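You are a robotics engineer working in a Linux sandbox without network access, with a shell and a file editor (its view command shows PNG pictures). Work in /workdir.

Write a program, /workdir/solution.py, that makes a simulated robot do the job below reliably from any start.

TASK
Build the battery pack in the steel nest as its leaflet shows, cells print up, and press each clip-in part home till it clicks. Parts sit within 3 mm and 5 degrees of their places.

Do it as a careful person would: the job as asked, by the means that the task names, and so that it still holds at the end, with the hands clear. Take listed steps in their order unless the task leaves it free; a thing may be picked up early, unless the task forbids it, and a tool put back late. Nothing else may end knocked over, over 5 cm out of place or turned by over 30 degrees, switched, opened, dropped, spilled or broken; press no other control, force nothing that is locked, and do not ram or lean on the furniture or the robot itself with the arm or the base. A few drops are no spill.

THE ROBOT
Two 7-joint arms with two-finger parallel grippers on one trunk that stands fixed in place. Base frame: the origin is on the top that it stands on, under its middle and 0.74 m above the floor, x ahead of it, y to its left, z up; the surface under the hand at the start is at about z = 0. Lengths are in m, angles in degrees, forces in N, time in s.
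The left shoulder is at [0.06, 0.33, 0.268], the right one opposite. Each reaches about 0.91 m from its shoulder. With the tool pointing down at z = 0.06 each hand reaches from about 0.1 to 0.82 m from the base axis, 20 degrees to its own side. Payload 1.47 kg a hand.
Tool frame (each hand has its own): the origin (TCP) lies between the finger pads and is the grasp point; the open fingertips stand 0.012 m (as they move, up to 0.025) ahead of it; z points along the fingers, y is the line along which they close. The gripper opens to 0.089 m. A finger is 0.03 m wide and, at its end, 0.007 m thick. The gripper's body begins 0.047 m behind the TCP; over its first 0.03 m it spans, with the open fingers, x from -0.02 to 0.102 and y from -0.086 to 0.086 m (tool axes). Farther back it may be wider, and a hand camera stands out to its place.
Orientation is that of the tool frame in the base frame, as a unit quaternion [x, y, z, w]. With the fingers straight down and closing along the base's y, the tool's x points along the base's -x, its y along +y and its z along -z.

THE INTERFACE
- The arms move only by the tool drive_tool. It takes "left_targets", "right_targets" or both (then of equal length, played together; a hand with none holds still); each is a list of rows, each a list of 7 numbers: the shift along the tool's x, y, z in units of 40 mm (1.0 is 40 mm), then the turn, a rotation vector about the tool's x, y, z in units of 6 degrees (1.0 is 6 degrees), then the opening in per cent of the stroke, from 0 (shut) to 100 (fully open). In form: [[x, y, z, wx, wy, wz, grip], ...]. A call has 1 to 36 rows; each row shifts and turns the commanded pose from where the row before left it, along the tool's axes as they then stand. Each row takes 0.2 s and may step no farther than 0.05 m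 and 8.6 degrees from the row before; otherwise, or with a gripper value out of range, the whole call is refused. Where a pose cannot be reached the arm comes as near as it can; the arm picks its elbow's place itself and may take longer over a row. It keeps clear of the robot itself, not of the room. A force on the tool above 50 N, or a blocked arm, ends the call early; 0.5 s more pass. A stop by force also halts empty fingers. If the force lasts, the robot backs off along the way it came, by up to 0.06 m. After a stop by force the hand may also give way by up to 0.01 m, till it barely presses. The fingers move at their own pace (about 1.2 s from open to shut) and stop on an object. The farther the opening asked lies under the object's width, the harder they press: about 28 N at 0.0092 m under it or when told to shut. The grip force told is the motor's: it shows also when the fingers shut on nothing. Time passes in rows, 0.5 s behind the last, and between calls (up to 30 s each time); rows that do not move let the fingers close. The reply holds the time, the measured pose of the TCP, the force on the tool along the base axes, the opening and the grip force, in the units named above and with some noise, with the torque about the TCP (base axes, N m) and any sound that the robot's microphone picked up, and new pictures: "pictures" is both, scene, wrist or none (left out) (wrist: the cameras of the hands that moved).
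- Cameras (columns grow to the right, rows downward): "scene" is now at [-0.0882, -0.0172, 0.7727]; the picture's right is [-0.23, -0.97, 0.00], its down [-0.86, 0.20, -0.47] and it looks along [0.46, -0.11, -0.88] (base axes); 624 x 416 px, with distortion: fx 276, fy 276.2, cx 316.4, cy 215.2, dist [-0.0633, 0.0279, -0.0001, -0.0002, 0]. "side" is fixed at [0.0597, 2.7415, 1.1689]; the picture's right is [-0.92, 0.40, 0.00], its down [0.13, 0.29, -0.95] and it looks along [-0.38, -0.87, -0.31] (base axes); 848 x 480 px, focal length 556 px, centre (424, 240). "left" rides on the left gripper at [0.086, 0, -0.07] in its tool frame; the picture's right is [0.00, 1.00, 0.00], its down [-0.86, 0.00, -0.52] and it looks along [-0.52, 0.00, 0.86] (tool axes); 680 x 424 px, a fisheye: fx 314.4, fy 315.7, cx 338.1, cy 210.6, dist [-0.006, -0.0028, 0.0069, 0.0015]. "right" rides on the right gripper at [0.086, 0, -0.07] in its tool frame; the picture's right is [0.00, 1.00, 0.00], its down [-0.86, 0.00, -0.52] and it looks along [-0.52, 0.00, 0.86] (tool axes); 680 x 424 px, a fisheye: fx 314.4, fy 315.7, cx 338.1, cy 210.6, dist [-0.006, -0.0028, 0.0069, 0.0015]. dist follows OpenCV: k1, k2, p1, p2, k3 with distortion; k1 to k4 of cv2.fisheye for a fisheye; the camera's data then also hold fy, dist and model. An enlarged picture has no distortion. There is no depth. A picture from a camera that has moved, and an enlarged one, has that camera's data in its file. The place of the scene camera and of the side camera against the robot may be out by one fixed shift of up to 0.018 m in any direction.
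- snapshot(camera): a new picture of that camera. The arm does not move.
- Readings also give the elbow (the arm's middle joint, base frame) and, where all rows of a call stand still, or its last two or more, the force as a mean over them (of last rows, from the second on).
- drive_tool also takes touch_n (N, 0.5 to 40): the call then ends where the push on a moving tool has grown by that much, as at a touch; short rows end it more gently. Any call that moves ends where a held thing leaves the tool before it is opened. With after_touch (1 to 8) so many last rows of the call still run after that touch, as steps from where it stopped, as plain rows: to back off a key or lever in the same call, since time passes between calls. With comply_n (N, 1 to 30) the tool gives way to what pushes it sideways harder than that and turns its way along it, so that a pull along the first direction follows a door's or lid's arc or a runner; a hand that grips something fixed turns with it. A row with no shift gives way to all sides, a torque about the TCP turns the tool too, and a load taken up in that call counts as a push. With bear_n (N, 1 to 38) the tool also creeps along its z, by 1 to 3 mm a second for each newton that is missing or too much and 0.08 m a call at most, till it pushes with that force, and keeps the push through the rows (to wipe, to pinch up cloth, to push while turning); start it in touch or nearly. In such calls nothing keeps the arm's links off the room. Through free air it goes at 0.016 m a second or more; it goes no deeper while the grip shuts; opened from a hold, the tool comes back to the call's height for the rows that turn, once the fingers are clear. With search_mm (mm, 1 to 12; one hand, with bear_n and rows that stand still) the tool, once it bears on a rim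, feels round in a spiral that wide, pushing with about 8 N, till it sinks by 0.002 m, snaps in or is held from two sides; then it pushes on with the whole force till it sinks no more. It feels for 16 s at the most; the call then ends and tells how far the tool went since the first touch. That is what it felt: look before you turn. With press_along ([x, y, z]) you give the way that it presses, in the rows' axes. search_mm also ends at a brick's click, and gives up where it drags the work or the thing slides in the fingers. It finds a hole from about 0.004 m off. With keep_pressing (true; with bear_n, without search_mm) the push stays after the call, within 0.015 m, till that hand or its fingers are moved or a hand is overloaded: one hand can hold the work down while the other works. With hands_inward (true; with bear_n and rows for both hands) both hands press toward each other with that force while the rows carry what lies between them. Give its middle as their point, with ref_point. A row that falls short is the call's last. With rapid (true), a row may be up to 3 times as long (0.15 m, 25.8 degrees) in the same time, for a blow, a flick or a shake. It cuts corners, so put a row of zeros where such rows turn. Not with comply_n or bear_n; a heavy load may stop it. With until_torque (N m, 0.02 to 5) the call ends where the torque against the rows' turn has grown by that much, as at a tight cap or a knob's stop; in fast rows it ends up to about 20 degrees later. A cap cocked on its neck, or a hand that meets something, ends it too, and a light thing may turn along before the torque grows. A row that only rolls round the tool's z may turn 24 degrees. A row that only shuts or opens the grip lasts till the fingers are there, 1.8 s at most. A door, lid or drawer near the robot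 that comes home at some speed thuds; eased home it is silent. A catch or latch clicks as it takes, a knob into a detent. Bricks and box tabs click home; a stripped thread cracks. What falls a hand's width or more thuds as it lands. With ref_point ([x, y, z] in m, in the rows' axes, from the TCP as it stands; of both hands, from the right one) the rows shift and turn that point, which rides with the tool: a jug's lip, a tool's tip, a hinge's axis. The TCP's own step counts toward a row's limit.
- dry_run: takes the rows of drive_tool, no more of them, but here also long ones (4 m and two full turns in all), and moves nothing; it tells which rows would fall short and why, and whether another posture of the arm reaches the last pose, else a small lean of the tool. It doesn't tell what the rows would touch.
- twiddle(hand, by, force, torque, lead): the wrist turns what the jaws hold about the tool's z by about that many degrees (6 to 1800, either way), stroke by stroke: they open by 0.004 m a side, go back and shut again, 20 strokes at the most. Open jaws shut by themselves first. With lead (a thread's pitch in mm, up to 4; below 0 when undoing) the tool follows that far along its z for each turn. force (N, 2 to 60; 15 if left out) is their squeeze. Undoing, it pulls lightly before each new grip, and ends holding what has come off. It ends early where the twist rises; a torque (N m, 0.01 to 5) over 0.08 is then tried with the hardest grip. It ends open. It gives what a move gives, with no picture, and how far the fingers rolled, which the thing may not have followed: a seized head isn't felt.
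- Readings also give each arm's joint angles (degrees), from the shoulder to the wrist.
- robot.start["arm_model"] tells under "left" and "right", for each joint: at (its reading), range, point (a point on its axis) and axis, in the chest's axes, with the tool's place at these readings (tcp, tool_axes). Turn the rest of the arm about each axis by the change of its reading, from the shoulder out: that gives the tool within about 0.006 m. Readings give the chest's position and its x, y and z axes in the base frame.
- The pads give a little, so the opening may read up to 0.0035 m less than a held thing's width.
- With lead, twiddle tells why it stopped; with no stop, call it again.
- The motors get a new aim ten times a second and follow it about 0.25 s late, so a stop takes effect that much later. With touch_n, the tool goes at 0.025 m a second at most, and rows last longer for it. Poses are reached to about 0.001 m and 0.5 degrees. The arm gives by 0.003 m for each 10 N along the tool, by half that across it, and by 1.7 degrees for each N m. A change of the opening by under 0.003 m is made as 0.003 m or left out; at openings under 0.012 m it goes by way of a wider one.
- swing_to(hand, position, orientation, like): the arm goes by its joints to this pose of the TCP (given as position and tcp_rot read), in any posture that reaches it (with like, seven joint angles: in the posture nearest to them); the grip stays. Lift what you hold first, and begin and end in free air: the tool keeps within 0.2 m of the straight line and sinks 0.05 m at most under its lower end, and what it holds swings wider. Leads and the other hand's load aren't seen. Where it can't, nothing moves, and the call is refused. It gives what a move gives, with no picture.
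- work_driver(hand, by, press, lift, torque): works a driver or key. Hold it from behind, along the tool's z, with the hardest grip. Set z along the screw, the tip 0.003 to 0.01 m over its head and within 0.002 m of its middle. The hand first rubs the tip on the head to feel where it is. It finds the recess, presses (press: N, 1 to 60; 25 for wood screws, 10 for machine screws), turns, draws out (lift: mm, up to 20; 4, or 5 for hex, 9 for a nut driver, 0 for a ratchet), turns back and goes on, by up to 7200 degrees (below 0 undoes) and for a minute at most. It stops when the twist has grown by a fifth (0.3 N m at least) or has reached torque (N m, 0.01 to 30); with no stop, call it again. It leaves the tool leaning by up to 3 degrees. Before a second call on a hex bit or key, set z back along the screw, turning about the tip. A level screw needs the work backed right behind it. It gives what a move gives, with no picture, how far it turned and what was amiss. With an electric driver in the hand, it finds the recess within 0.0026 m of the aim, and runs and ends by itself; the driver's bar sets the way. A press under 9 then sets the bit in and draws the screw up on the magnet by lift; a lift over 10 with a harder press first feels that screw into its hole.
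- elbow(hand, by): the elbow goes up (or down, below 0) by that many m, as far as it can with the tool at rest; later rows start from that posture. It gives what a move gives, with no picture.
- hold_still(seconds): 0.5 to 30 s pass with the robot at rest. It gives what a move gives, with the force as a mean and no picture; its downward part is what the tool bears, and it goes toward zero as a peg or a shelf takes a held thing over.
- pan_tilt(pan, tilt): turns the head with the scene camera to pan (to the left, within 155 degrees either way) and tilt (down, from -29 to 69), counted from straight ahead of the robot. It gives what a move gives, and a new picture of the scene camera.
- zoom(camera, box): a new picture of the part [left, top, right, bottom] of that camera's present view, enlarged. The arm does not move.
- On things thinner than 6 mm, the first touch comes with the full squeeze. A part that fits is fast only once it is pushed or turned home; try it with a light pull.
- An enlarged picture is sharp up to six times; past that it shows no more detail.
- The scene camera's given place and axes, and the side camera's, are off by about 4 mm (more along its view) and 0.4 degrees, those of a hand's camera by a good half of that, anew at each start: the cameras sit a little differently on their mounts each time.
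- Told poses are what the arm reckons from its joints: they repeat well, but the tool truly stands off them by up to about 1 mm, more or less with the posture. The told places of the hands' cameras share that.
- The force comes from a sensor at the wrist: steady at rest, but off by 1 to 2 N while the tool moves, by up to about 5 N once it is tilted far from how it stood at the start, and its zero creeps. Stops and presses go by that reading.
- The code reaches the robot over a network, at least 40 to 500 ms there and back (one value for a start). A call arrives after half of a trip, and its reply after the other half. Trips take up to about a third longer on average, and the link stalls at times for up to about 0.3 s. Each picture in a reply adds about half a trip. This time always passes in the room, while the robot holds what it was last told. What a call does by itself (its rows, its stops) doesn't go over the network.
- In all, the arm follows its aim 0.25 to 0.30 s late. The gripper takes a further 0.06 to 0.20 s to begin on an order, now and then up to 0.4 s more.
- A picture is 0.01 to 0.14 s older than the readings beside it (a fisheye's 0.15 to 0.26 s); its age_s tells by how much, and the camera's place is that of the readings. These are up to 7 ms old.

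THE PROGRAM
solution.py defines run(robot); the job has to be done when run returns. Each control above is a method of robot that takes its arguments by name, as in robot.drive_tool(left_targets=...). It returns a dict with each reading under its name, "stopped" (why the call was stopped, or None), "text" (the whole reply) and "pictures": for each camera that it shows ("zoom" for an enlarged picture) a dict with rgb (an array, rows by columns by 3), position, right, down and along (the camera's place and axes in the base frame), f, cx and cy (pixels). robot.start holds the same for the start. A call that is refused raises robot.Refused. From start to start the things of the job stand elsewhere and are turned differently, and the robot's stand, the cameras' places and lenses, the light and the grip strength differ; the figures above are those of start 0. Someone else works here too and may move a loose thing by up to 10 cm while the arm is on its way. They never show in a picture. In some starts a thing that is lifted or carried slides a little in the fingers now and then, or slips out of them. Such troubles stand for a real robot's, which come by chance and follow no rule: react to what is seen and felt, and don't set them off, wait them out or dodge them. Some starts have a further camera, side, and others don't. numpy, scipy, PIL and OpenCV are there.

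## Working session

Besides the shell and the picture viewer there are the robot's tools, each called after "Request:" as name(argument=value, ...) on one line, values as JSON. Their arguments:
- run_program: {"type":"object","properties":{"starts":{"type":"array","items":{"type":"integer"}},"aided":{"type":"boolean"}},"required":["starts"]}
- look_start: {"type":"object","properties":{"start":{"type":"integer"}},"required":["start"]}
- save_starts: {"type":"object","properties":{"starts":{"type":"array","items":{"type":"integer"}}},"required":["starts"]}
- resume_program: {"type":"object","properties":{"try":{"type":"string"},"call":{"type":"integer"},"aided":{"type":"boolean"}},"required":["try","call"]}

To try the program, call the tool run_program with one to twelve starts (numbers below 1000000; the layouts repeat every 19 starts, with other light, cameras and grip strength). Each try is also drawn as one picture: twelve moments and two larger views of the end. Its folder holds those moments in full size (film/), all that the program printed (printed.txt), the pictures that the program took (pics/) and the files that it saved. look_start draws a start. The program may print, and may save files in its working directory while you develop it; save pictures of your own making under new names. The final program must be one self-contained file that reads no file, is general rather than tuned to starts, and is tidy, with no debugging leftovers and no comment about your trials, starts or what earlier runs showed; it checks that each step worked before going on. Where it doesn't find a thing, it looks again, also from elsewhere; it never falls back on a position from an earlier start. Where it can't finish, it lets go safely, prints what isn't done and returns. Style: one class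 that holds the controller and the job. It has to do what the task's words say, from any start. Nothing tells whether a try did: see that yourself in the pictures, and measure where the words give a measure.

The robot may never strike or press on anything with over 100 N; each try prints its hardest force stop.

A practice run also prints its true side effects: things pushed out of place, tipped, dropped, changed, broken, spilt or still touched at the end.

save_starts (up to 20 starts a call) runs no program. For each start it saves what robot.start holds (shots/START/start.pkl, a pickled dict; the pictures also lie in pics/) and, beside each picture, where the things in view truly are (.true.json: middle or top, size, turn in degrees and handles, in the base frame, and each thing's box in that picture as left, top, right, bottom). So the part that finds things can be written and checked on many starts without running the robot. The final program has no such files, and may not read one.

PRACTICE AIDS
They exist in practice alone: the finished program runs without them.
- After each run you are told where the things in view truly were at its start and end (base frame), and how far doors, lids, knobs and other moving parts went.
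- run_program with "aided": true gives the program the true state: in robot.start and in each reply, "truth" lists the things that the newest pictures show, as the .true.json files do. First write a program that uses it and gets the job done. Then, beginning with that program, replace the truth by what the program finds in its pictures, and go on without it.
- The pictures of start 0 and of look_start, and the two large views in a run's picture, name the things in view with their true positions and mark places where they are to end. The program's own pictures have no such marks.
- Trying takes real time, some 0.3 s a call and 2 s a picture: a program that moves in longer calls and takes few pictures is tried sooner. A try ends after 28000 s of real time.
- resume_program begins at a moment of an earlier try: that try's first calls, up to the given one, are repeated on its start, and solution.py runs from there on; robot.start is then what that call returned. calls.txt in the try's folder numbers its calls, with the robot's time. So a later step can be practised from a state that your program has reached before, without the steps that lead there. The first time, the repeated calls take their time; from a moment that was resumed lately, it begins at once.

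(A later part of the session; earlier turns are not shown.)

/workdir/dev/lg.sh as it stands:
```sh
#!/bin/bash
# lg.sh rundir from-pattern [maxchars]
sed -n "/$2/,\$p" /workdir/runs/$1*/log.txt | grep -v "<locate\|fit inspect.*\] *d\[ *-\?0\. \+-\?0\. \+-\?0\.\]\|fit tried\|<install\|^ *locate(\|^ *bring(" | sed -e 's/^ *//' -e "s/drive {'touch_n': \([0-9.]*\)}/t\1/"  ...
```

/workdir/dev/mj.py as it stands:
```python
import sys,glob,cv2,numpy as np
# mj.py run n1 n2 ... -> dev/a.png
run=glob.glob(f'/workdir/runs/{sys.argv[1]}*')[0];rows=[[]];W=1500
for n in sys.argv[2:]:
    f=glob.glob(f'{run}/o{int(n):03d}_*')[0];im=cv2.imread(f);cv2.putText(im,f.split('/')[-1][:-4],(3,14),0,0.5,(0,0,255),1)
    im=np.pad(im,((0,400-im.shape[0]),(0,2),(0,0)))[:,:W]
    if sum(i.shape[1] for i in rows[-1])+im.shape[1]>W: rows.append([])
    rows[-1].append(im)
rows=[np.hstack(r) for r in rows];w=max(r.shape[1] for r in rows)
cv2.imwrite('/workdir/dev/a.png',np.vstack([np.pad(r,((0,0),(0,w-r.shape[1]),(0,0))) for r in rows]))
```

```bash
cd /workdir/dev; ./lg.sh 014_start19 "install(protection" 14000; ls /workdir/runs/014_start19 | grep -v "^o\|^v"
```

```text
install(protection board) @106 t235
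identify o014 e0.88 c0.82 ev2.28 st6 [161.2 176.1 8.4]r[0. -0.1 -0.1] mk-0.0
best_plan(protection board) -> right final=True cost1.6 w40.8 lean0/0 tip[-2. 0. -2.1]
pick(protection board) @114 t253
#115 drive {} p[468.2 -277.1 111.4] F[-0.3 0.2 0.4] gap47.6 g0 
fit pick o015 e0.93 c0.86 ev2.45 st4 [160.4 176.5 8.6]r[0. -0.1 0.] d[0.4 0.8 1.9]
#121 t3.0 p[447.5 -237.5 39.7] F[-0.2 0.4 0.6] gap47.2 g0 
#122 t2.5 p[447.6 -237.6 36.4] F[-0.1 0.5 0.2] gap47.6 g0 
#124 drive {} p[447.5 -237.5 36.2] F[-0.3 0.4 0.3] gap40.8 g17 
<measure_load -> True [1.3 -0.1 20.]r[-179.7 0.2 -0.5]
fit sight o017 e0.84 c1.00 ev0.99 st0 [-0.5 -0.4 15.9]r[0. 0. 0.] d[0. 0.6 0.4]
<measure_load -> True [1.3 -0.1 20.]r[-179.7 0.3 -0.6]
#136 t4.0 p[270.2 -125.8 55.2] F[-0.1 0.1 0.6] gap40.8 g16 TOUCH 
feel(right) -> 1.74
inspect(protection board) @138 t309
fit inspect o020 e0.85 c0.86 ev2.21 st1 [48.4 0.3 27.8]r[0.1 0. -0.1] d[0.6 -0.3 1.1]
<inspect -> [0.3 0.6 1.1]r[0.1 0. -0.2]
press(protection board) @147 t321
fit sight o021 e0.77 c0.75 ev1.54 st0 [-0.2 -0.8 15.7]r[0. 0. 0.2] d[-0.4 0.3 0.2]
#154 t3.0 p[269.2 -118.7 69.9] F[-0.3 0.2 0.8] gap0.0 g17 TOUCH 
feel(right) -> 3.80
#155 b10 p[269.5 -117.9 68.9] F[-4. -0.4 10.4] gap0.0 g16 
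#156 b17 p[269.6 -117.6 68.5] F[-6.1 -2.4 15.9] gap0.0 g22 
#157 b24 p[269.5 -117.9 68.] F[-8.7 -5. 23.9] gap0.0 g22 ['heard: snap']
push(right) -> True
<press -> True
inspect(protection board) @158 t350
fit inspect o023 e0.83 c0.71 ev2.21 st0 [48. 0.4 26.7]r[0.1 -0. -0.] d[0.7 0.1 0.]
<inspect -> [-0.1 0.7 0.]r[0.1 -0. -0.2]
install(cell) @167 t364
identify o024 e0.90 c0.62 ev0.93 st1 [158.2 28.1 0.5]r[-0.1 -0.2 -0.] mk-0.1
#176 dry: 'right hand would fall short: row 10, 11, 12, 13, 14, 15, 16, 17, 18, 19, 20 (row 10: joint 4 at its end (1 is at the shoulder); short by 0.004 m and 12.0 degree'
#179 dry: 'right hand would fall short: row 11, 12, 13, 14, 15, 16, 17, 18, 19, 20, 21, 22, 23 (row 11: joint 4 at its end (1 is at the shoulder); short by 0.003 m and 7.0'
identify o025 e0.91 c0.72 ev0.92 st9 [158.1 28.2 0.5]r[-0.3 -0.1 -0.1] mk0.3
#185 dry: "right hand would fall short: row 5, 6, 7 (row 5: the arm would meet the robot's body; short by 0.006 m and 5.0 degrees; another posture of the arm reaches the l"
travel(right) -> False
#190 dry: "right hand would fall short: row 4, 5, 6, 7, 8, 9, 10, 11, 12, 13, 14, 15 (row 4: the arm would meet the robot's body; short by 0.001 m and 6.0 degrees; another"
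#193 dry: "right hand would fall short: row 7, 8, 9, 10, 11, 12, 13, 14, 15, 16 (row 7: the arm would meet the robot's body; short by 0.0 m and 9.0 degrees; another postur"
identify o026 e0.91 c0.73 ev0.85 st9 [157.8 28.5 0.7]r[-0.3 -0.3 -0.1] mk0.2
identify o027 e0.92 c0.92 ev0.81 st3 [158.5 28. 0.3]r[-0.4 -0.1 -0.1] mk1.0
best_plan(cell) -> right final=True cost0.5 w35.9 lean0/0 tip[3.1 0. 4.]
pick(cell) @202 t422
#203 drive {} p[333.4 -243.1 117.2] F[-0.3 0.6 0.3] gap43.2 g0 
fit pick o028 e0.94 c0.91 ev0.81 st1 [158.7 28.2 0.8]r[-0.1 -0. -0.] d[0.2 -0.2 0.8]
#209 t3.0 p[299. -241.2 39.1] F[-0.4 0.3 0.3] gap43.2 g0 
#210 t2.5 p[299.1 -241.4 34.2] F[-0.3 0.1 0.] gap43.2 g0 
#212 drive {} p[300. -241. 36.] F[0.4 0.8 2.7] gap36.0 g16 
<measure_load -> True [2.7 -0. 28.2]r[0.3 179.7 -0.7]
fit sight o030 e0.73 c0.90 ev0.74 st0 [0.2 0.6 15.4]r[-0. 0. -0.] d[1. -0.1 0.]
<measure_load -> True [2.9 -0. 28.]r[0.2 179.7 -0.5]
#224 t4.0 p[270.7 -55.6 58.9] F[-0.1 0.3 0.2] gap36.0 g16 TOUCH 
feel(right) -> 1.18
inspect(cell) @226 t469
fit inspect o033 e0.87 c0.75 ev0.62 st1 [-27.5 0.3 23.9]r[-0.8 0.2 -0.4] d[0.8 -0.4 0.7]
<inspect -> [0.4 0.8 0.7]r[-0.8 0.2 -0.5]
install(spacer pad) @235 t482
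identify o034 e0.92 c1.00 ev0.65 st1 [79.1 108.1 3.9]r[110. 142.3 -0.5] mk-0.0
best_plan(spacer pad) -> right final=True cost2.0 w36.0 lean0/0 tip[-0. 0. 2.]
pick(spacer pad) @243 t494
#244 drive {} p[337.7 -166.9 113.6] F[-0.1 -0.1 -0.1] gap42.8 g0 
fit pick o035 e0.06 c0.00 ev-0.21 st0 [78.5 108.6 -0.1]r[-0. 0. 104.7] d[0.4 0.6 -0.1]
<pick -> False
identify o036 e0.12 c0.03 ev-0.18 st2 [58.3 111.2 23.1]r[99.3 8.8 -3.8] mk-0.0
identify o037 e0.12 c0.34 ev-0.14 st2 [54.8 127.8 7.3]r[12.6 -30.9 174.3] mk-0.0
spot(spacer pad) -> True [18.2 147.1 -1.1]r[-0.8 0.1 -75.]
identify o038 e0.88 c0.98 ev0.60 st0 [19.3 147.2 4.3]r[109.5 142.7 0.2] mk-0.0
best_plan(spacer pad) -> right final=True cost2.4 w36.0 lean0/0 tip[-0. 0. 2.]
pick(spacer pad) @274 t546
#275 drive {} p[378.3 -79.9 108.3] F[-0.5 0.1 0.1] gap43.2 g0 
fit pick o039 e0.94 c1.00 ev0.57 st1 [19.4 147.6 0.1]r[0.3 -0.1 104.8] d[0.4 -0.1 0.1]
#281 t3.0 p[418. -98.6 36.8] F[-0.6 0.3 0.1] gap43.2 g0 
#282 t2.5 p[418.3 -98.3 31.7] F[-0.6 0.2 0.7] gap43.2 g0 TOUCH 
feel(right) -> 3.06
#284 drive {} p[417.1 -98. 33.4] F[-0.1 -0.1 1.1] gap30.8 g1 
#285 drive {} p[417. -99.1 33.3] F[-0.2 0.2 0.2] gap43.2 g0 
<pick -> False
identify o040 e0.90 c0.99 ev0.64 st2 [19. 147.1 -0.6]r[0.1 0. 105.1] mk-0.0
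best_plan(spacer pad) -> right final=True cost5.0 w36.0 lean0/0 tip[-0. 0. 2.]
pick(spacer pad) @295 t585
#296 drive {} p[455.3 -125.4 107.3] F[-0.4 0.2 0.4] gap43.2 g0 
fit pick o041 e0.86 c0.98 ev0.50 st0 [19. 146.7 0.2]r[-0.1 0.2 105.1] d[-0.4 0. 0.2]
#302 t3.0 p[416.8 -98.1 36.] F[-0.4 -0.1 0.2] gap43.2 g0 
#303 t2.5 p[416.8 -98. 31.6] F[-0.4 -0.3 0.8] gap43.2 g0 TOUCH 
feel(right) -> 2.80
#305 drive {} p[416.8 -98. 33.8] F[-0.5 0.4 1.3] gap32.4 g3 
<measure_load -> True [-4.9 -0.4 33.7]r[-179.4 -1.1 -7.9]
#310 drive {} p[269.9 -50. 101.5] F[-0.3 0.3 0.6] gap31.2 g0 stopped in row 19 (right hand): the held thing left the tool; the commanded pose is now the measured one 
travel(right) -> False
<sight -> None
<bring -> False
spot(spacer pad) -> True [-27. 18.4 45.2]r[10.4 0.4 -6.1]
identify o043 e0.95 c1.00 ev0.63 st3 [-26.8 18.9 45.1]r[13.6 0.6 -6.1] mk-0.0
best_plan(spacer pad) -> right final=True cost2.5 w36.0 lean14/0 tip[-0. 0. 2.]
pick(spacer pad) @323 t643
#324 drive {} p[283.8 -99. 152.9] F[-0.6 0.3 0.4] gap43.6 g0 
fit pick o044 e0.96 c1.00 ev0.58 st0 [-26.5 18.4 45.]r[13.5 0.4 -6.] d[-0.5 -0.3 -0.1]
#330 t3.0 p[281.4 -52.7 80.3] F[-0.7 -0.1 0.4] gap43.6 g0 
#331 t2.5 p[282.7 -52.8 76.9] F[-0.6 0.3 0.4] gap43.6 g0 
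#333 drive {} p[282.6 -53. 75.9] F[-0.4 0.6 0.6] gap32.0 g4 
<measure_load -> True [-6.1 0.1 33.2]r[0.4 173.9 0.3]
fit sight o046 e0.77 c0.93 ev1.12 st0 [0.4 0.4 15.5]r[-0. 0.1 -0.] d[0.8 -0.3 0.]
<measure_load -> True [-5.9 0.1 32.9]r[0.4 174. 0.6]
#345 t4.0 p[271.2 -49. 72.7] F[-1. -0.5 2.8] gap32.0 g4 
inspect(spacer pad) @347 t695
fit inspect o049 e0.59 c0.90 ev0.25 st6 [-28.5 -1.7 36.2]r[-0.7 4. 2.7] d[-1.3 0.6 2.9]
<inspect -> [-0.7 0.6 5.7]r[0.1 9.1 -0.6]
identify o050 e0.93 c0.99 ev0.63 st3 [-34.4 0.4 39.8]r[14.2 0.1 178.9] mk-0.0
best_plan(spacer pad) -> right final=True cost2.1 w36.0 lean9/0 tip[-0. 0. 2.]
pick(spacer pad) @364 t720
#365 drive {} p[268.5 -47.8 156.5] F[-0.7 -0.3 0.5] gap42.8 g0 
fit pick o051 e0.92 c0.98 ev0.55 st0 [-34.4 0.3 40.3]r[14.2 -0.1 178.8] d[-0.1 -0. 0.5]
#372 t3.0 p[270.9 -49.4 76.5] F[-0.7 0.1 0.1] gap42.8 g0 
#373 t2.5 p[270.2 -49.1 71.4] F[-0.6 0. 0.1] gap42.8 g0 
#375 drive {} p[270.6 -49.2 72.1] F[-0.7 0.4 1.1] gap32.4 g4 
<measure_load -> True [-0.7 -0.3 26.2]r[-0.1 179.2 -0.1]
fit sight o053 e0.85 c0.84 ev2.06 st0 [-0.9 0.7 15.6]r[0. 0. 0.1] d[1.1 1. 0.2]
<measure_load -> True [-5.6 -0.4 32.6]r[-1.3 174.3 0.6]
#387 t4.0 p[270.6 -53.4 72.] F[-1.2 -0.8 3.7] gap32.4 g4 
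inspect(spacer pad) @389 t778
fit inspect o056 e0.65 c0.96 ev0.29 st7 [-26.9 0.2 37.8]r[0.4 -3.4 0.] d[0.6 -1. 4.6]
<inspect -> [1.7 0.7 5.6]r[-0.2 -3.8 0.]
identify o057 e0.92 c1.00 ev0.62 st2 [-24. 0.5 39.9]r[0. -9. 0.9] mk-0.0
best_plan(spacer pad) -> right final=True cost2.1 w36.0 lean9/0 tip[-0. 0. 2.]
pick(spacer pad) @406 t802
#407 drive {} p[227.8 -58.9 147.8] F[-0.4 -0.2 0.1] gap43.6 g0 
fit pick o058 e0.97 c1.00 ev0.59 st0 [-24. 0.6 40.2]r[-0.1 -8.9 1.] d[0. -0. 0.3]
#414 t3.0 p[270.4 -51.9 75.8] F[-1. 0.1 -0.3] gap43.6 g0 
#415 t2.5 p[270.3 -52.2 71.1] F[-0.8 -0.1 0.] gap43.6 g0 
#417 drive {} p[270.3 -51.9 72.8] F[-0.7 0.1 0.7] gap32.0 g4 
<measure_load -> True [-3. -0.5 28.5]r[-179.9 0.5 -3.1]
fit sight o060 e0.85 c0.87 ev2.04 st0 [-0.9 0.1 15.4]r[0. 0. 0.3] d[0.5 1. -0.]
<measure_load -> True [-3.4 -1.3 29.]r[-179.5 -0.2 -3.6]
#429 t4.0 p[268.8 -53.8 72.3] F[-0.9 0.2 0.8] gap32.0 g4 TOUCH 
feel(right) -> 3.53
#432 t4.0 p[268.7 -54.5 72.1] F[-1. 0.4 0.4] gap32.0 g4 TOUCH 
feel(right) -> 3.35
#435 t4.0 p[270.7 -52.2 71.2] F[-0.9 0.1 0.5] gap32.0 g4 TOUCH 
feel(right) -> 2.44
inspect(spacer pad) @437 t869
fit inspect o063 e0.93 c0.99 ev0.46 st0 [-27.2 -0.2 33.7]r[0.1 0.1 0.2] d[0.2 -0.7 0.4]
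<inspect -> [0.7 0.2 0.4]r[0.1 0.1 0.1]
install(cell) @446 t880
identify o064 e0.91 c0.91 ev0.89 st1 [303.1 -27. -3.4]r[-10.9 9.2 -78.8] mk1.0
best_plan(cell) -> right final=True cost4.4 w35.9 lean13/0 tip[3.1 0. 4.]
pick(cell) @455 t901
#456 drive {} p[286.4 -364.3 108.7] F[-1.1 0.4 0.] gap42.8 g0 
fit pick o065 e0.92 c0.88 ev0.84 st2 [303. -27. -2.4]r[-11.4 8.7 -79.] d[-0. 0. 1.5]
#463 t3.0 p[243.4 -390.1 34.3] F[-0.8 0.1 0.2] gap42.8 g0 
#464 t2.5 p[243.3 -390.2 31.2] F[-0.6 0.2 0.4] gap42.8 g0 
#466 drive {} p[243.6 -389.3 31.4] F[-1.1 0.1 0.7] gap36.0 g16 
<measure_load -> True [-3. -0. 28.]r[179.5 -0.3 0.6]
fit sight o067 e0.80 c0.86 ev1.80 st0 [-0.1 0.4 15.7]r[0. 0. 0.3] d[0.8 0.2 0.3]
<measure_load -> True [-2.8 -0. 27.8]r[179.4 -0.2 0.5]
#478 t4.0 p[270.5 -54.6 73.3] F[-0.9 0.8 0.8] gap36.0 g16 TOUCH 
feel(right) -> 1.51
inspect(cell) @480 t956
fit inspect o070 e0.90 c0.91 ev0.77 st1 [-27.3 0.7 37.9]r[-0.2 -0.3 0.2] d[1.1 -0.6 0.7]
<inspect -> [0.6 1.1 0.7]r[-0.2 -0.3 0.1]
install(tab bridge) @489 t968
identify o071 e0.78 c0.96 ev0.83 st5 [117.7 -148.1 -2.1]r[-116.2 -22.1 -115.1] mk-0.0
identify o072 e0.82 c0.95 ev0.91 st1 [117.7 -148. -2.2]r[-116.1 -22. -115.3] mk1.0
best_plan(tab bridge) -> right final=False cost9.9 w23.2 lean0/0 tip[-3. 0. 11.6]
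pick(tab bridge) @503 t1007
#504 drive {} p[175.9 -232. 86.4] F[-1. 0.4 0.4] gap30.4 g0 
#505 dry: 'right hand would fall short: row 7, 8, 9, 10, 11, 12, 13, 14, 15, 16, 17, 18, 19, 20, 21, 22, 23 (row 7: joint 2, 4 at its end (1 is at the shoulder); short by '
#508 dry: "right hand would fall short: row 9, 10, 11, 12, 13, 14, 15, 16, 17, 18, 19, 20, 21, 22, 23, 24, 25, 26, 27, 28, 29 (row 9: the arm would meet the robot's body; "
fit pick o073 e0.87 c0.99 ev0.81 st0 [117.9 -147.4 -2.5]r[-115.7 -21.5 -115.6] d[0.6 -0.2 0.4]
#515 t3.0 p[127.3 -209.7 29.2] F[-0.5 -0.1 0.4] gap30.4 g0 
#516 t2.5 p[127.6 -208.9 25.2] F[-0.8 0.5 0.6] gap30.4 g0 TOUCH 
feel(right) -> 3.15
#518 drive {} p[127.7 -209.2 26.5] F[-0.6 0.5 0.8] gap22.8 g18 
<measure_load -> True [0. 11.4 22.1]r[69.5 69.2 -68.9]
#526 t4.0 p[389. -139.2 34.9] F[-0.9 0. 0.8] gap22.8 g19 TOUCH 
feel(right) -> 1.29
identify o075 e0.77 c1.00 ev0.79 st2 [53.7 108.5 6.]r[-95.3 -48.6 -94.6] mk1.0
best_plan(tab bridge) -> right final=True cost7.7 w28.0 lean20/70 tip[1.2 0. 20.6]
pick(tab bridge) @537 t1075
#538 drive {} p[370.3 -176.3 101.4] F[-0.6 0.1 0.5] gap34.8 g0 
fit pick o076 e0.90 c0.99 ev0.94 st1 [52.7 108.1 5.4]r[-94.7 -48.1 -95.1] d[-0.4 1.1 0.3]
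#544 t3.0 p[401.8 -148.6 40.] F[-0.9 0.2 0.7] gap34.8 g0 
#545 t2.5 p[402. -148.9 36.2] F[-0.6 0.5 0.8] gap34.8 g0 TOUCH 
feel(right) -> 2.84
#547 drive {} p[402.1 -148.6 37.1] F[-0.7 0.5 0.6] gap28.0 g16 
<measure_load -> True [-19.2 -0.1 32.8]r[0.3 109.6 0.]
fit sight o078 e0.82 c0.74 ev1.72 st0 [0.4 0.7 15.9]r[-0. 0.1 -0.2] d[1.1 -0.3 0.5]
<measure_load -> True [-19.1 -0.1 32.7]r[0.3 109.6 -0.]
#560 t4.0 p[271.1 -126.7 60.4] F[-0.7 0.1 1.9] gap28.0 g16 TOUCH 
feel(right) -> 1.29
inspect(tab bridge) @562 t1135
fit inspect o081 e0.92 c0.81 ev0.83 st1 [22.6 0.8 24.6]r[-0.1 0.2 -0.2] d[1.2 -0.2 1.4]
<inspect -> [0.2 1.2 1.4]r[-0.1 0.2 -0.3]
press(tab bridge) @571 t1150
fit sight o082 e0.80 c0.88 ev2.34 st1 [0.5 0.5 16.3]r[-0. 0.1 -0.1] d[0.9 -0.4 0.8]
#578 t3.0 p[271. -102.1 79.6] F[-0.6 0. 1.5] gap0.0 g23 TOUCH 
feel(right) -> 3.13
#579 b10 p[271.2 -101.8 79.3] F[-3.5 -1.4 10.5] gap0.0 g22 
#580 b17 p[271.4 -101.5 79.2] F[-5.6 -2.8 16.1] gap0.0 g22 
#581 b24 p[271.5 -101.2 79.1] F[-7.8 -5.1 23.5] gap0.0 g22 
#582 b31 p[271.4 -100.8 78.9] F[-9.9 -6.1 30.8] gap0.0 g22 
#583 b38 p[271.5 -100.3 78.8] F[-12.2 -8. 38.5] gap0.0 g22 
#584 drive {} p[271.6 -100.2 77.9] F[-13.1 -8.9 39.5] gap0.0 g22 ['heard: snap']
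push(right) -> True
<press -> True
inspect(tab bridge) @585 t1192
fit inspect o084 e0.77 c0.95 ev0.60 st0 [22.8 -0.3 23.5]r[-0.2 -0.1 -1.3] d[0.1 -0.4 0.2]
<inspect -> [0.4 0.1 0.2]r[-0.2 -0.1 -1.4]
install(terminal block) @594 t1203
identify o085 e0.82 c0.77 ev1.04 st3 [262.4 47.2 6.7]r[-115.3 22.2 115.5] mk1.0
best_plan(terminal block) -> right final=True cost3.7 w22.0 lean45/45 tip[-6.2 0. 14.5]
pick(terminal block) @602 t1220
#603 drive {} p[325.4 -335. 114.8] F[-0.6 0.1 1.] gap28.8 g0 
fit pick o086 e0.80 c1.00 ev0.77 st0 [262.7 46.9 6.1]r[-115.3 22.2 115.3] d[-0.3 -0.3 -0.6]
#609 t3.0 p[330.3 -313.2 41.1] F[-0.4 0.6 1.] gap28.8 g0 
#610 t2.5 p[330.2 -312.9 36.] F[-0.3 0.7 0.9] gap28.8 g0 TOUCH 
feel(right) -> 3.48
#612 drive {} p[329.4 -312.9 37.5] F[-0.8 0.7 0.4] gap22.0 g16 
<measure_load -> True [5. -0.2 39.1]r[-0.2 -134.5 0.1]
fit sight o088 e0.82 c0.83 ev1.26 st1 [-0.3 0.5 16.2]r[0. 0.1 -0.1] d[0.9 0.4 0.8]
<measure_load -> True [4.9 -0.2 39.1]r[-0.2 -134.2 0.1]
#625 t4.0 p[270.9 -160.3 67.8] F[0. 3.1 1.4] gap22.0 g16 TOUCH 
feel(right) -> 1.83
inspect(terminal block) @627 t1288
fit inspect o091 e0.75 c0.89 ev1.03 st1 [56.7 -0.1 29.3]r[-0.4 0.2 -0.3] d[0.2 -0.6 1.3]
<inspect -> [0.6 0.2 1.3]r[-0.4 0.2 -0.4]
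press(terminal block) @636 t1301
fit sight o092 e0.79 c0.75 ev2.56 st0 [0.2 0. 16.1]r[0. 0. -0.1] d[0.5 -0.1 0.6]
#643 t3.0 p[270.6 -135.3 94.7] F[-0.3 0.6 1.] gap0.0 g22 TOUCH 
feel(right) -> 3.25
#644 b10 p[271.3 -135.1 94.5] F[-2.9 0.3 10.1] gap0.0 g22 
#645 b17 p[271.8 -134. 94.3] F[-3.4 -0.8 16.9] gap0.0 g22 
#646 b24 p[271.6 -134.5 93.3] F[-5.7 -2.8 23.1] gap0.0 g22 ['heard: snap']
pcalls.txt
film
film.png
log.txt
pics
printed.txt
solution.py
start.pkl
state0.pkl
state1.pkl
state2.pkl
state3.pkl
state4.pkl
state5.pkl
state6.pkl
state7.pkl
state8.pkl
truth.pkl
```

View /workdir/start0/pics/000_scene.png

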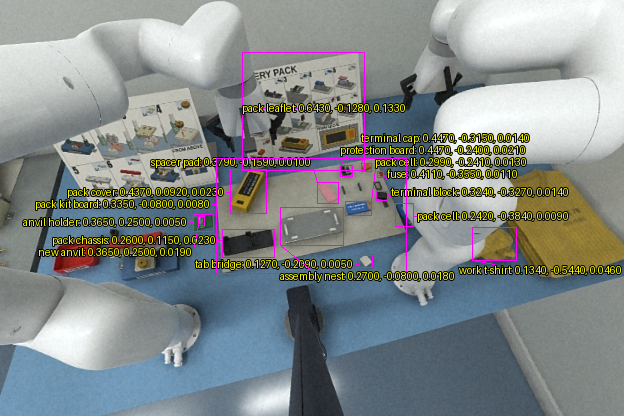

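```bash
cd /workdir/dev; ./lg.sh 014_start19 "press(terminal block" 7000 | tail -n +8; echo ------; ./lg.sh 014_start21 "install(fuse" 7000
```

```text
push(right) -> True
<press -> True
inspect(terminal block) @647 t1328
fit inspect o094 e0.83 c0.96 ev1.13 st0 [56.4 0.4 28.1]r[0.2 0.3 0.] d[0.7 -0.3 0.1]
<inspect -> [0.3 0.7 0.1]r[0.2 0.3 -0.1]
install(fuse) @656 t1344
identify o095 e0.83 c0.79 ev0.77 st1 [266.4 141.4 3.2]r[124.7 -6.4 124.2] mk-0.0
best_plan(fuse) -> right final=False cost10.8 w19.0 lean50/40 tip[2.3 0. 12.]
pick(fuse) @664 t1363
#665 drive {} p[420.8 -363. 105.3] F[-0.7 0.4 0.6] gap26.0 g0 
fit pick o096 e0.89 c1.00 ev0.81 st1 [266.5 141.2 3.3]r[124.5 -6.1 124.3] d[-0.2 -0.1 0.8]
#671 t3.0 p[409.7 -375.6 32.3] F[-0.6 0.4 1.3] gap26.0 g0 
#672 t2.5 p[409.8 -375.9 29.4] F[-0.7 0. 0.7] gap26.0 g0 TOUCH 
feel(right) -> 3.99
#674 drive {} p[410. -375.6 30.7] F[-1.4 0.6 4.2] gap18.8 g16 
<measure_load -> True [4.4 -0.3 36.2]r[-168.7 0.5 62.7]
fit sight o098 e0.89 c0.99 ev1.21 st1 [250.4 23.8 0.9]r[-0. -0.1 0.2] d[-1.2 -0.4 0.9]
<measure_load -> True [4.1 -0.2 36.7]r[166.3 -0.8 -68.8]
#687 t4.0 p[295.7 -306.7 36.6] F[-0.6 0.6 0.6] gap18.8 g16 
identify o100 e0.79 c0.99 ev0.44 st0 [250.4 24.7 0.8]r[-7.1 -0.2 179.8] mk-0.0
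best_plan(fuse) -> right final=True cost3.3 w19.0 lean5/5 tip[9.5 0. 15.]
pick(fuse) @698 t1436
#699 drive {} p[291.9 -290. 104.] F[-0.3 0.3 0.6] gap26.0 g0 
fit pick o101 e0.65 c0.95 ev0.33 st1 [248.2 24.5 0.3]r[0.2 0.1 179.9] d[-0.2 1.5 -0.5]
#706 t3.0 p[295.7 -320.5 50.2] F[-0.1 0.4 0.8] gap26.0 g0 
#707 t2.5 p[295.8 -320.7 46.3] F[-0.5 0.2 0.8] gap26.0 g0 
#709 drive {} p[295.9 -320.8 46.4] F[-0.6 0.3 0.7] gap18.8 g16 
<measure_load -> True [11.9 -0.2 38.2]r[-0.4 -169. 0.1]
fit sight o103 e0.85 c0.76 ev1.59 st1 [-0.3 0.9 16.1]r[0. 0.1 -0.] d[1.3 0.4 0.6]
<measure_load -> True [11.9 -0.2 38.4]r[-0.6 -168.8 0.4]
#721 t4.0 p[270.6 -113.4 82.7] F[-0.6 0.8 1.5] gap18.8 g16 TOUCH 
feel(right) -> 5.71
inspect(fuse) @723 t1498
fit inspect o106 e0.63 c0.74 ev0.24 st1 [40. 0.2 29.6]r[0. -1.5 -0.3] d[0.5 -0.9 -0.5]
<inspect -> [0.2 0.9 6.1]r[0.7 0.4 -0.8]
press(fuse) @732 t1509
fit sight o107 e0.83 c0.68 ev1.91 st1 [0.2 0.7 15.9]r[-0.1 0.1 0.] d[1.1 -0. 0.4]
#739 t3.0 p[271.6 -110. 86.4] F[-0.5 0.5 1.4] gap0.0 g22 TOUCH 
feel(right) -> 8.29
#740 b10 p[272.4 -108.9 84.7] F[-1.4 -0.3 9.] gap0.0 g22 
#741 b17 p[271.8 -108.9 80.2] F[-4.7 -2.8 17.1] gap0.0 g22 ['heard: snap']
push(right) -> True
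<press -> True
inspect(fuse) @742 t1532
fit inspect o109 e0.78 c0.98 ev0.36 st1 [39.3 0.7 30.2]r[0.5 -1.6 -0.9] d[1.1 -0.1 0.2]
<inspect -> [0.1 1.1 0.2]r[0.5 -1.5 -1.]
install(cover) @751 t1543
identify o110 e0.96 c0.97 ev1.59 st6 [-171.3 168.2 0.4]r[0.2 0.1 -120.7] mk-0.0
best_plan(cover) -> right final=True cost0.5 w53.9 lean0/0 tip[-0. 0. 23.3]
pick(cover) @759 t1558
#760 drive {} p[426.2 117.1 178.3] F[-0.8 0.5 0.5] gap60.8 g0 
fit pick o111 e0.97 c0.96 ev1.50 st1 [-171.6 168. 0.7]r[0.2 0.1 -120.6] d[-0.2 0.3 0.7]
#766 t3.0 p[438.3 92.3 56.1] F[-0.7 0.2 0.9] gap60.8 g0 
#767 t2.5 p[438.2 92.1 51.8] F[-0.7 0.4 0.6] gap60.8 g0 
#769 drive {} p[437.1 92.4 51.] F[-0.7 0.5 0.7] gap54.0 g16 
<measure_load -> True [-1. -0.2 43.5]r[0.3 180. 0.4]
fit sight o113 e0.77 c0.54 ev0.91 st1 [0.4 0.6 15.6]r[0. 0.1 -0.] d[1. -0.3 0.2]
<measure_load -> True [-1. -0.3 43.5]r[-0.3 -180. -0.6]
#781 t4.0 p[271.2 -79.2 78.8] F[-0.9 0.3 0.5] gap54.0 g16 
#782 t4.0 p[271.2 -79. 75.6] F[-0.6 0. 1.8] gap54.0 g16 TOUCH 
feel(right) -> 2.29
inspect(cover) @784 t1628
fit inspect o116 e0.94 c0.97 ev1.59 st1 [0.2 0.5 25.2]r[0.3 0. 0.] d[0.9 -0. 2.]
<inspect -> [0.1 0.9 2.]r[0.3 0. -0.1]
press(cover) @793 t1640
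fit sight o117 e0.38 c0.06 ev0.37 st3 [-5.1 0.4 14.2]r[-0. -0. 1.] d[0.8 5.3 -1.2]
fit sight o118 e0.37 c0.03 ev0.34 st2 [-5. -0.3 14.2]r[0. -0. -0.] d[0.1 5.1 -1.2]
fit sight o119 e0.39 c0.10 ev0.26 st2 [-5.1 -2.5 14.8]r[-0. -0.1 -0.1] d[-2.1 5.2 -0.6]
<sight -> None
fit sight o120 e0.39 c0.10 ev0.42 st0 [0.1 0.4 15.4]r[-0. -0. -0.1] d[0.8 0. -0.]
fit sight o121 e0.32 c0.10 ev0.12 st3 [-0.1 -0.8 17.3]r[0. -0. -1.6] d[-0.4 0.2 1.9]
fit sight o122 e0.36 c0.12 ev0.27 st5 [-8. 1.1 16.4]r[0. -0. 0.2] d[1.4 8.1 1.]
<sight -> None
park(right) -> True
fit calibrate o123 e0.76 c1.00 ev0.55 st4 [-795.1 -101.4 323.6]r[173.8 46.3 -0.3] d[-0. 0. -0.]
fit sight o124 e0.42 c0.11 ev0.56 st1 [0.6 2. 14.9]r[-0.1 0. -0.4] d[2.4 -0.5 -0.6]
fit sight o125 e0.40 c0.10 ev0.56 st1 [0.1 1.1 16.2]r[-0. 0.1 -0.4] d[1.5 -0. 0.8]
fit sight o126 e0.40 c0.09 ev0.46 st8 [-7.3 0.1 18.3]r[-0. -0. -0.9] d[0.5 7.4 2.9]
<sight -> None
fit sight o127 e0.35 c0.11 ev0.18 st1 [1.1 -3. 15.5]r[0. 0. 0.5] d[-2.6 -1. 0.]
fit sight o128 e0.40 c0.05 ev0.54 st2 [0. -0.9 15.6]r[-0.1 -0.1 1.6] d[-0.5 0.1 0.2]
fit sight o129 e0.36 c0.06 ev0.31 st1 [-0. -0.1 14.7]r[0. -0.1 0.7] d[0.3 0.1 -0.8]
<sight -> None
<press -> False
inspect(cover) @847 t1717
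fit inspect o131 e0.96 c0.98 ev1.58 st1 [0.2 0.4 24.8]r[0.3 0.1 -0.1] d[0.8 -0.1 1.6]
<inspect -> [0.1 0.8 1.6]r[0.3 0.1 -0.2]
identify o132 e0.96 c0.97 ev1.58 st4 [-0.2 0.8 24.6]r[0.1 -0.1 -0.2] mk-0.0
best_plan(cover) -> right final=True cost0.0 w53.9 lean0/0 tip[-0. 0. 23.3]
pick(cover) @864 t1747
park(left) -> True
fit calibrate o133 e0.78 c1.00 ev0.58 st0 [634.5 -110.8 322.7]r[156. 89.3 0.1] d[-0. 0. -0.]
#870 drive {} p[162.4 -714.8 329.6] F[-0.5 0.4 0.9] gap60.8 g0 
fit pick o134 e0.97 c1.00 ev1.42 st1 [-0.1 1.2 25.3]r[0. 0.2 0.1] d[0.5 -0.1 0.8]
#876 t3.0 p[272. -79.7 81.3] F[-0.7 0.5 1.] gap60.8 g0 
#877 t2.5 p[271.9 -80. 77.7] F[-0.7 0.1 1.] gap60.8 g0 
#879 drive {} p[271.5 -79.9 77.1] F[-1. 0.2 2.3] gap54.0 g17 
<measure_load -> True [-0.2 0.1 44.7]r[-0.1 180. -0.4]
fit sight o136 e0.79 c0.54 ev0.97 st1 [0.4 1. 15.8]r[0. 0.1 -0.] d[1.4 -0.3 0.3]
<measure_load -> True [-0.2 0.1 44.6]r[-0.1 180. -0.4]
#891 t4.0 p[271.3 -80.1 80.9] F[-0.8 0.4 0.5] gap54.0 g16 
#892 t4.0 p[271.5 -79.7 76.8] F[-0.7 0.4 1.4] gap54.0 g16 TOUCH 
feel(right) -> 2.19
inspect(cover) @894 t1817
fit inspect o139 e0.95 c0.97 ev1.61 st1 [0.2 0.7 25.1]r[0.2 0.1 0.1] d[1.1 -0.1 1.9]
<inspect -> [0.1 1.1 1.9]r[0.2 0.1 -0.1]
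press(cover) @903 t1829
fit sight o140 e0.37 c0.06 ev0.34 st3 [-4.9 0.9 14.2]r[-0.1 -0. 1.] d[1.2 5. -1.3]
fit sight o141 e0.37 c0.03 ev0.34 st4 [-6. -1.5 14.7]r[-0. -0. 1.9] d[-1.2 6.1 -0.7]
fit sight o142 e0.43 c0.16 ev0.37 st3 [-5.4 -1.5 17.2]r[0. -0. 0.2] d[-1.1 5.5 1.8]
<sight -> None
fit sight o143 e0.39 c0.10 ev0.40 st0 [0.2 0.9 15.5]r[0. -0. -0.] d[1.3 -0.1 0.1]
fit sight o144 e0.33 c0.10 ev0.17 st3 [-0.1 -0.6 17.4]r[0. -0. -1.7] d[-0.2 0.2 2.]
fit sight o145 e0.35 c0.12 ev0.26 st5 [-8.1 1.3 16.4]r[0. -0. 0.1] d[1.7 8.2 1.]
<sight -> None
park(right) -> True
fit calibrate o146 e0.79 c1.00 ev0.57 st0 [-795.9 -100.3 322.3]r[-173.8 -46.5 -0.1] d[-0. ------
install(fuse) @580 t1345
identify o085 e0.77 c0.99 ev0.72 st1 [27.8 -75.8 3.]r[-78.5 -61.4 -80.3] mk-0.0
best_plan(fuse) -> right final=False cost9.9 w19.0 lean0/0 tip[-1.5 0. 9.2]
pick(fuse) @588 t1364
#589 drive {} p[224.8 -141.1 98.9] F[-0.3 0.1 -0.2] gap25.6 g0 
fit pick o086 e0.88 c0.99 ev0.71 st0 [27.4 -76.3 2.7]r[-79.9 -61.8 -79.8] d[-0.5 0.4 0.2]
#595 t3.0 p[202.3 -109.7 35.5] F[-0.4 0.2 0.2] gap25.6 g0 
#596 t2.5 p[202.5 -109.3 33.3] F[-0.4 0.3 0.3] gap25.6 g0 TOUCH 
feel(right) -> 3.56
#598 drive {} p[202.2 -110.2 33.4] F[-0.4 0.1 0.] gap18.9 g16 
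<measure_load -> True [-9.4 -0.1 23.5]r[-0.1 88.7 -0.6]
#606 t4.0 p[388.8 -139.8 33.5] F[-0.4 -0.2 -0.1] gap18.9 g16 TOUCH 
feel(right) -> 1.19
identify o088 e0.83 c1.00 ev0.73 st2 [65.1 112.2 3.2]r[-42.8 -82.5 -42.2] mk-0.0
best_plan(fuse) -> left final=False cost12.8 w19.0 lean60/30 tip[12. 0. 6.]
pick(fuse) @617 t1431
park(right) -> True
fit calibrate o089 e0.79 c0.43 ev0.58 st3 [-794.8 -104.4 323.2]r[173.7 46.4 0.3] d[0. -0. -0.]
#622 drive {} p[164.3 715.1 329.7] F[0. -1. 0.2] gap25.9 g0 
fit pick o090 e0.85 c0.95 ev0.72 st2 [65. 112.5 3.6]r[-42.7 -82.6 -42.5] d[0.4 0. 1.2]
#628 t3.0 p[404.5 -128. 37.1] F[1.6 -0.5 -0.4] gap25.9 g0 
feel(left) -> 0
#629 t2.5 p[404. -128.6 33.6] F[1.4 -0.1 1.] gap25.9 g0 TOUCH 
feel(left) -> 1.97
#631 drive {} p[404.1 -129.1 34.7] F[1.7 -0.3 -0.2] gap18.9 g17 
<measure_load -> True [-7.7 -0. 35.4]r[-172.6 -0.2 49.2]
fit sight o092 e0.90 c0.92 ev1.14 st1 [250. 25.4 1.5]r[-0. -0. 0.] d[0.4 -0. 1.5]
<measure_load -> True [-7.3 0. 35.]r[-172.1 -0.8 49.9]
#644 t4.0 p[294.6 -304.9 39.2] F[1.2 -0.5 -0.5] gap18.9 g16 TOUCH 
feel(left) -> 5.96
identify o094 e0.79 c1.00 ev0.37 st0 [249.9 26. 1.2]r[0.5 1.7 -0.9] mk-0.0
best_plan(fuse) -> right final=True cost3.2 w19.0 lean10/10 tip[-11.2 0. 14.8]
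pick(fuse) @656 t1529
park(left) -> True
fit calibrate o095 e0.79 c1.00 ev0.59 st0 [635.6 -103.4 324.2]r[46.5 173.6 -0.] d[-0. -0. -0.]
#662 drive {} p[166.9 -715.4 330.7] F[-0.3 0. -0.1] gap25.9 g0 
fit pick o096 e0.82 c0.99 ev0.46 st2 [249.3 25.9 1.9]r[0. 0.3 -1.] d[0. 0.8 0.8]
#668 t3.0 p[296.1 -322.6 50.5] F[-0.1 -0.1 0.2] gap25.9 g0 
#669 t2.5 p[296.4 -322.7 47.1] F[-0.2 0.1 -0.1] gap25.9 g0 
#671 drive {} p[295.9 -322.6 47.] F[-0.4 -0.2 -0.1] gap18.9 g17 
<measure_load -> True [-13.7 -0. 37.3]r[0.1 171. -0.9]
fit sight o098 e0.78 c0.80 ev1.81 st2 [-1.5 1.2 17.1]r[0.2 0.1 0.1] d[0.7 1.2 1.7]
<measure_load -> True [-13.8 -0. 37.5]r[0.3 171.2 -1.2]
#683 t4.0 p[271.1 -110. 81.6] F[0.1 -0.6 -1.2] gap18.9 g16 TOUCH 
feel(right) -> 4.72
inspect(fuse) @685 t1602
fit inspect o101 e0.61 c0.65 ev0.30 st4 [38.5 0.3 31.5]r[-0.4 -4.9 -0.3] d[-0.1 0.3 1.6]
<inspect -> [-0.2 -0.1 5.4]r[-0.5 -0.8 0.1]
press(fuse) @694 t1614
fit sight o102 e0.83 c0.68 ev1.96 st1 [-1.2 1.1 16.8]r[0.2 0.2 0.] d[0.6 0.9 1.4]
#701 t3.0 p[271.1 -108.3 85.5] F[-0.1 -0.6 0.2] gap0.0 g23 TOUCH 
feel(right) -> 6.79
#702 b10 p[272. -106.7 83.6] F[-0.6 -1.4 10.7] gap0.0 g22 
#703 b17 p[271.5 -107.3 79.9] F[-5.1 -3.5 17.7] gap0.0 g22 ['heard: snap']
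push(right) -> True
<press -> True
inspect(fuse) @704 t1640
fit inspect o104 e0.79 c0.84 ev0.44 st1 [38.7 0.5 30.3]r[0.3 -2.1 0.1] d[0.1 0. 0.4]
<inspect -> [-0. 0.1 0.4]r[0.1 -2.3 0.1]
install(cover) @713 t1653
identify o105 e0.96 c0.98 ev1.58 st20 [-184. 181.7 1.8]r[0.2 0. -0.5] mk-0.0
best_plan(cover) -> right final=True cost0.2 w53.9 lean0/0 tip[-0. 0. 23.3]
pick(cover) @721 t1669
#722 drive {} p[405.1 145.4 169.2] F[0. -0.3 -0.7] gap60.8 g0 
fit pick o106 e0.97 c0.99 ev1.50 st3 [-184.3 182. 1.6]r[0. 0.2 -0.4] d[0.4 0.3 1.6]
#728 t3.0 p[451.5 105.1 56.2] F[-0.1 -0.7 -0.6] gap60.8 g0 
#729 t2.5 p[451.5 105.1 52.] F[0.1 -0.3 -0.5] gap60.8 g0 
#731 drive {} p[451.4 105. 52.5] F[0.1 -0.4 0.8] gap54.1 g17 
<measure_load -> True [-0.6 0.1 43.9]r[-0.1 -179.9 0.1]
fit sight o108 e0.80 c0.70 ev0.96 st1 [-1.1 1. 16.4]r[0.2 0.3 0.1] d[0.6 0.8 1.]
<measure_load -> True [-0.6 0. 43.8]r[-0.1 -179.9 0.]
#743 t4.0 p[270.7 -78.7 78.5] F[-0.2 -0.2 -1.] gap54.1 g17 
#744 t4.0 p[270.5 -78.2 76.6] F[-0.3 -0.1 0.4] gap54.1 g16 TOUCH 
feel(right) -> 2.45
inspect(cover) @746 t1733
fit inspect o111 e0.96 c0.99 ev1.62 st1 [-0.4 0. 24.8]r[-0.1 0.1 0.2] d[-0.4 0.1 1.6]
<inspect -> [-0.1 -0.4 1.6]r[-0.3 -0.1 0.3]
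press(cover) @755 t1747
fit sight o112 e0.39 c0.11 ev0.41 st2 [-0.2 1.7 15.9]r[0. 0.1 0.3] d[1.2 -0.1 0.4]
fit sight o113 e0.36 c0.10 ev0.33 st3 [-0.7 0.4 18.]r[0.2 0.3 0.1] d[-0. 0.5 2.6]
fit sight o114 e0.39 c0.11 ev0.40 st6 [3.6 2.8 12.2]r[0.1 0.2 0.8] d[2.3 -3.9 -3.2]
<sight -> None
fit sight o115 e0.41 c0.06 ev0.53 st2 [-6.4 1. 15.4]r[0.2 0.2 0.2] d[0.5 6.1 -0.1]
fit sight o116 e0.43 c0.04 ev0.63 st3 [-6.5 1.6 15.2]r[0.2 0.3 0.1] d[1.1 6.2 -0.2]
fit sight o117 e0.44 c0.30 ev0.41 st6 [-6.1 1.4 12.5]r[0.2 0.2 0.1] d[0.9 5.8 -2.9]
<sight -> None
park(right) -> True
fit calibrate o118 e0.79 c0.42 ev0.58 st0 [-794.2 -102.3 326.]r[173.7 46.4 -0.5] d[-0. 0. -0.]
fit sight o119 e0.34 c0.12 ev0.13 st3 [-0.6 -3.4 17.6]r[0.2 0.2 0.6] d[-3.9 0.4 2.2]
fit sight o120 e0.33 c0.07 ev0.18 st1 [-0.9 1.1 15.9]r[0.2 0.1 0.2] d[0.6 0.7 0.5]
fit sight o121 e0.33 c0.10 ev0.18 st2 [-0.7 -2.3 14.3]r[0.2 0.1 0.8] d[-2.8 0.4 -1.1]
<sight -> None
fit sight o122 e0.36 c0.09 ev0.31 st1 [-0.4 1.2 16.]r[0.1 0.1 0.4] d[0.7 0.1 0.6]
fit sight o123 e0.36 c0.09 ev0.34 st2 [-0.8 1. 17.7]r[0.2 0.3 0.1] d[0.5 0.6 2.3]
fit sight o124 e0.33 c0.10 ev0.16 st3 [6.6 2. 15.2]r[0.2 0.2 -0.4] d[1.5 -6.9 -0.2]
<sight -> None
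<press -> False
inspect(cover) @809 t1834
fit inspect o126 e0.95 c0.90 ev1.56 st1 [-0.5 0. 24.9]r[-0.1 -0. 0.2] d[-0.4 0.3 1.7]
<inspect -> [-0.3 -0.4 1.7]r[-0.3 -0.2 0.2]
identify o127 e0.97 c0.92 ev1.49 st6 [-0.7 1.1 25.8]r[-0.1 -0.1 0.1] mk-0.0
best_plan(cover) -> right final=True cost0.0 w53.9 lean0/0 tip[-0. 0. 23.3]
pick(cover) @826 t1866
park(left) -> True
fit calibrate o128 e0.78 c1.00 ev0.58 st0 [635.1 -104.5 324.4]r[46.5 173.6 -0.] d[-0. -0. 0.]
#832 drive {} p[165.8 -714.9 330.9] F[-0.5 -0.1 -1.] gap60.8 g0 
fit pick o129 e0.97 c1.00 ev1.42 st1 [-1. 1.1 25.6]r[0. 0.3 0.3] d[-0.1 0.2 0.1]
#838 t3.0 p[270.8 -79.7 79.3] F[-0.6 -0.2 -1.] gap60.8 g0 
#839 t2.5 p[270.9 -79.2 76.4] F[-0.5 0.1 -0.8] gap60.8 g0 
#841 drive {} p[270.9 -79.1 76.5] F[-0.8 0. -0.6] gap54.1 g16 
<measure_load -> True [0. -0. 44.4]r[-0.1 -179.9 -0.1]
fit sight o131 e0.82 c0.68 ev1.09 st0 [-0.3 0.8 15.8]r[0.2 0.2 0.] d[0.3 0.1 0.4]
<measure_load -> True [0. -0.1 44.3]r[-0.1 -179.9 -0.3]
#853 t4.0 p[270.8 -79.2 79.5] F[-0.7 -0.2 -1.6] gap54.1 g16 
#854 t4.0 p[270.9 -79.1 76.6] F[-0.7 -0.3 -0.6] gap54.1 g16 TOUCH 
feel(right) -> 2.51
inspect(cover) @856 t1940
fit inspect o134 e0.94 c0.97 ev1.51 st1 [-0.6 0.5 24.9]r[0.5 0.1 0.1] d[0.1 0.4 1.7]
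<inspect -> [-0.4 0.1 1.7]r[0.3 -0.1 0.1]
press(cover) @865 t1953
fit sight o135 e0.42 c0.06 ev0.56 st3 [-6.6 1.2 14.9]r[0.1 0.3 0.2] d[0.7 6.4 -0.5]
fit sight o136 e0.44 c0.05 ev0.69 st3 [-6.7 1.6 14.8]r[0.2 0.3 0.1] d[1.2 6.4 -0.6]
fit sight o137 e0.39 c0.30 ev0.28 st3 [-6.5 -0.1 15.2]r[0.2 0.3 1.1] d[-0.5 6.2 -0.
```

View /workdir/runs/014_start19/film.png

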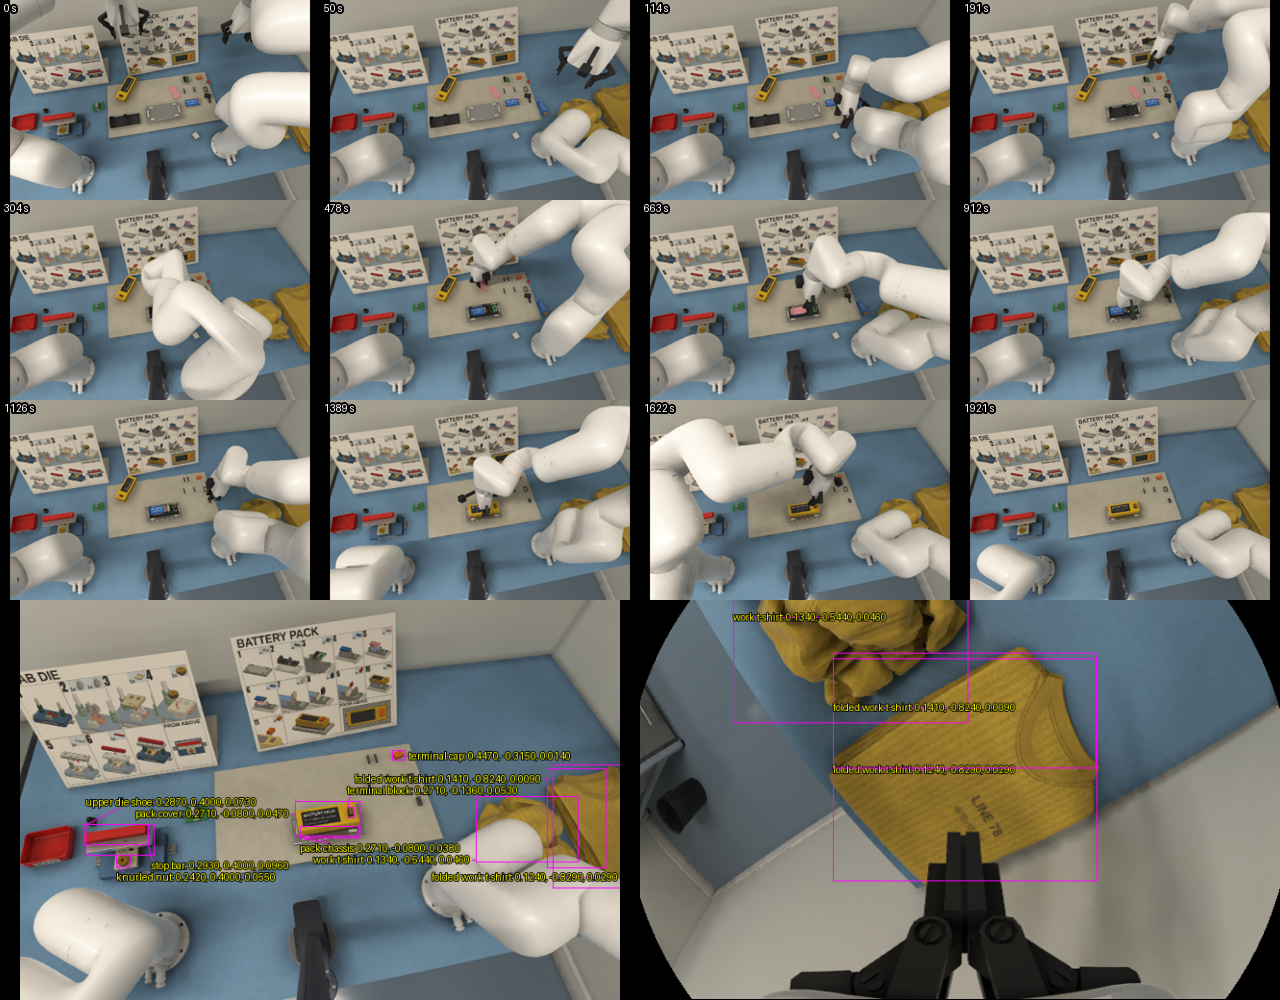

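```bash
cd /workdir/dev; ls ../runs/014_start19/o04* ../runs/014_start19/o05*; python mj.py 014_start19 42 45 52 54 59 61
```

```text
../runs/014_start19/o040_id.jpg
../runs/014_start19/o041_pick.jpg
../runs/014_start19/o042_tried.jpg
../runs/014_start19/o043_id.jpg
../runs/014_start19/o044_pick.jpg
../runs/014_start19/o045_tried.jpg
../runs/014_start19/o046_sight.jpg
../runs/014_start19/o047_tried.jpg
../runs/014_start19/o048_inspect.jpg
../runs/014_start19/o049_inspect.jpg
../runs/014_start19/o050_id.jpg
../runs/014_start19/o051_pick.jpg
../runs/014_start19/o052_tried.jpg
../runs/014_start19/o053_sight.jpg
../runs/014_start19/o054_tried.jpg
../runs/014_start19/o055_inspect.jpg
../runs/014_start19/o056_inspect.jpg
../runs/014_start19/o057_id.jpg
../runs/014_start19/o058_pick.jpg
../runs/014_start19/o059_tried.jpg
```

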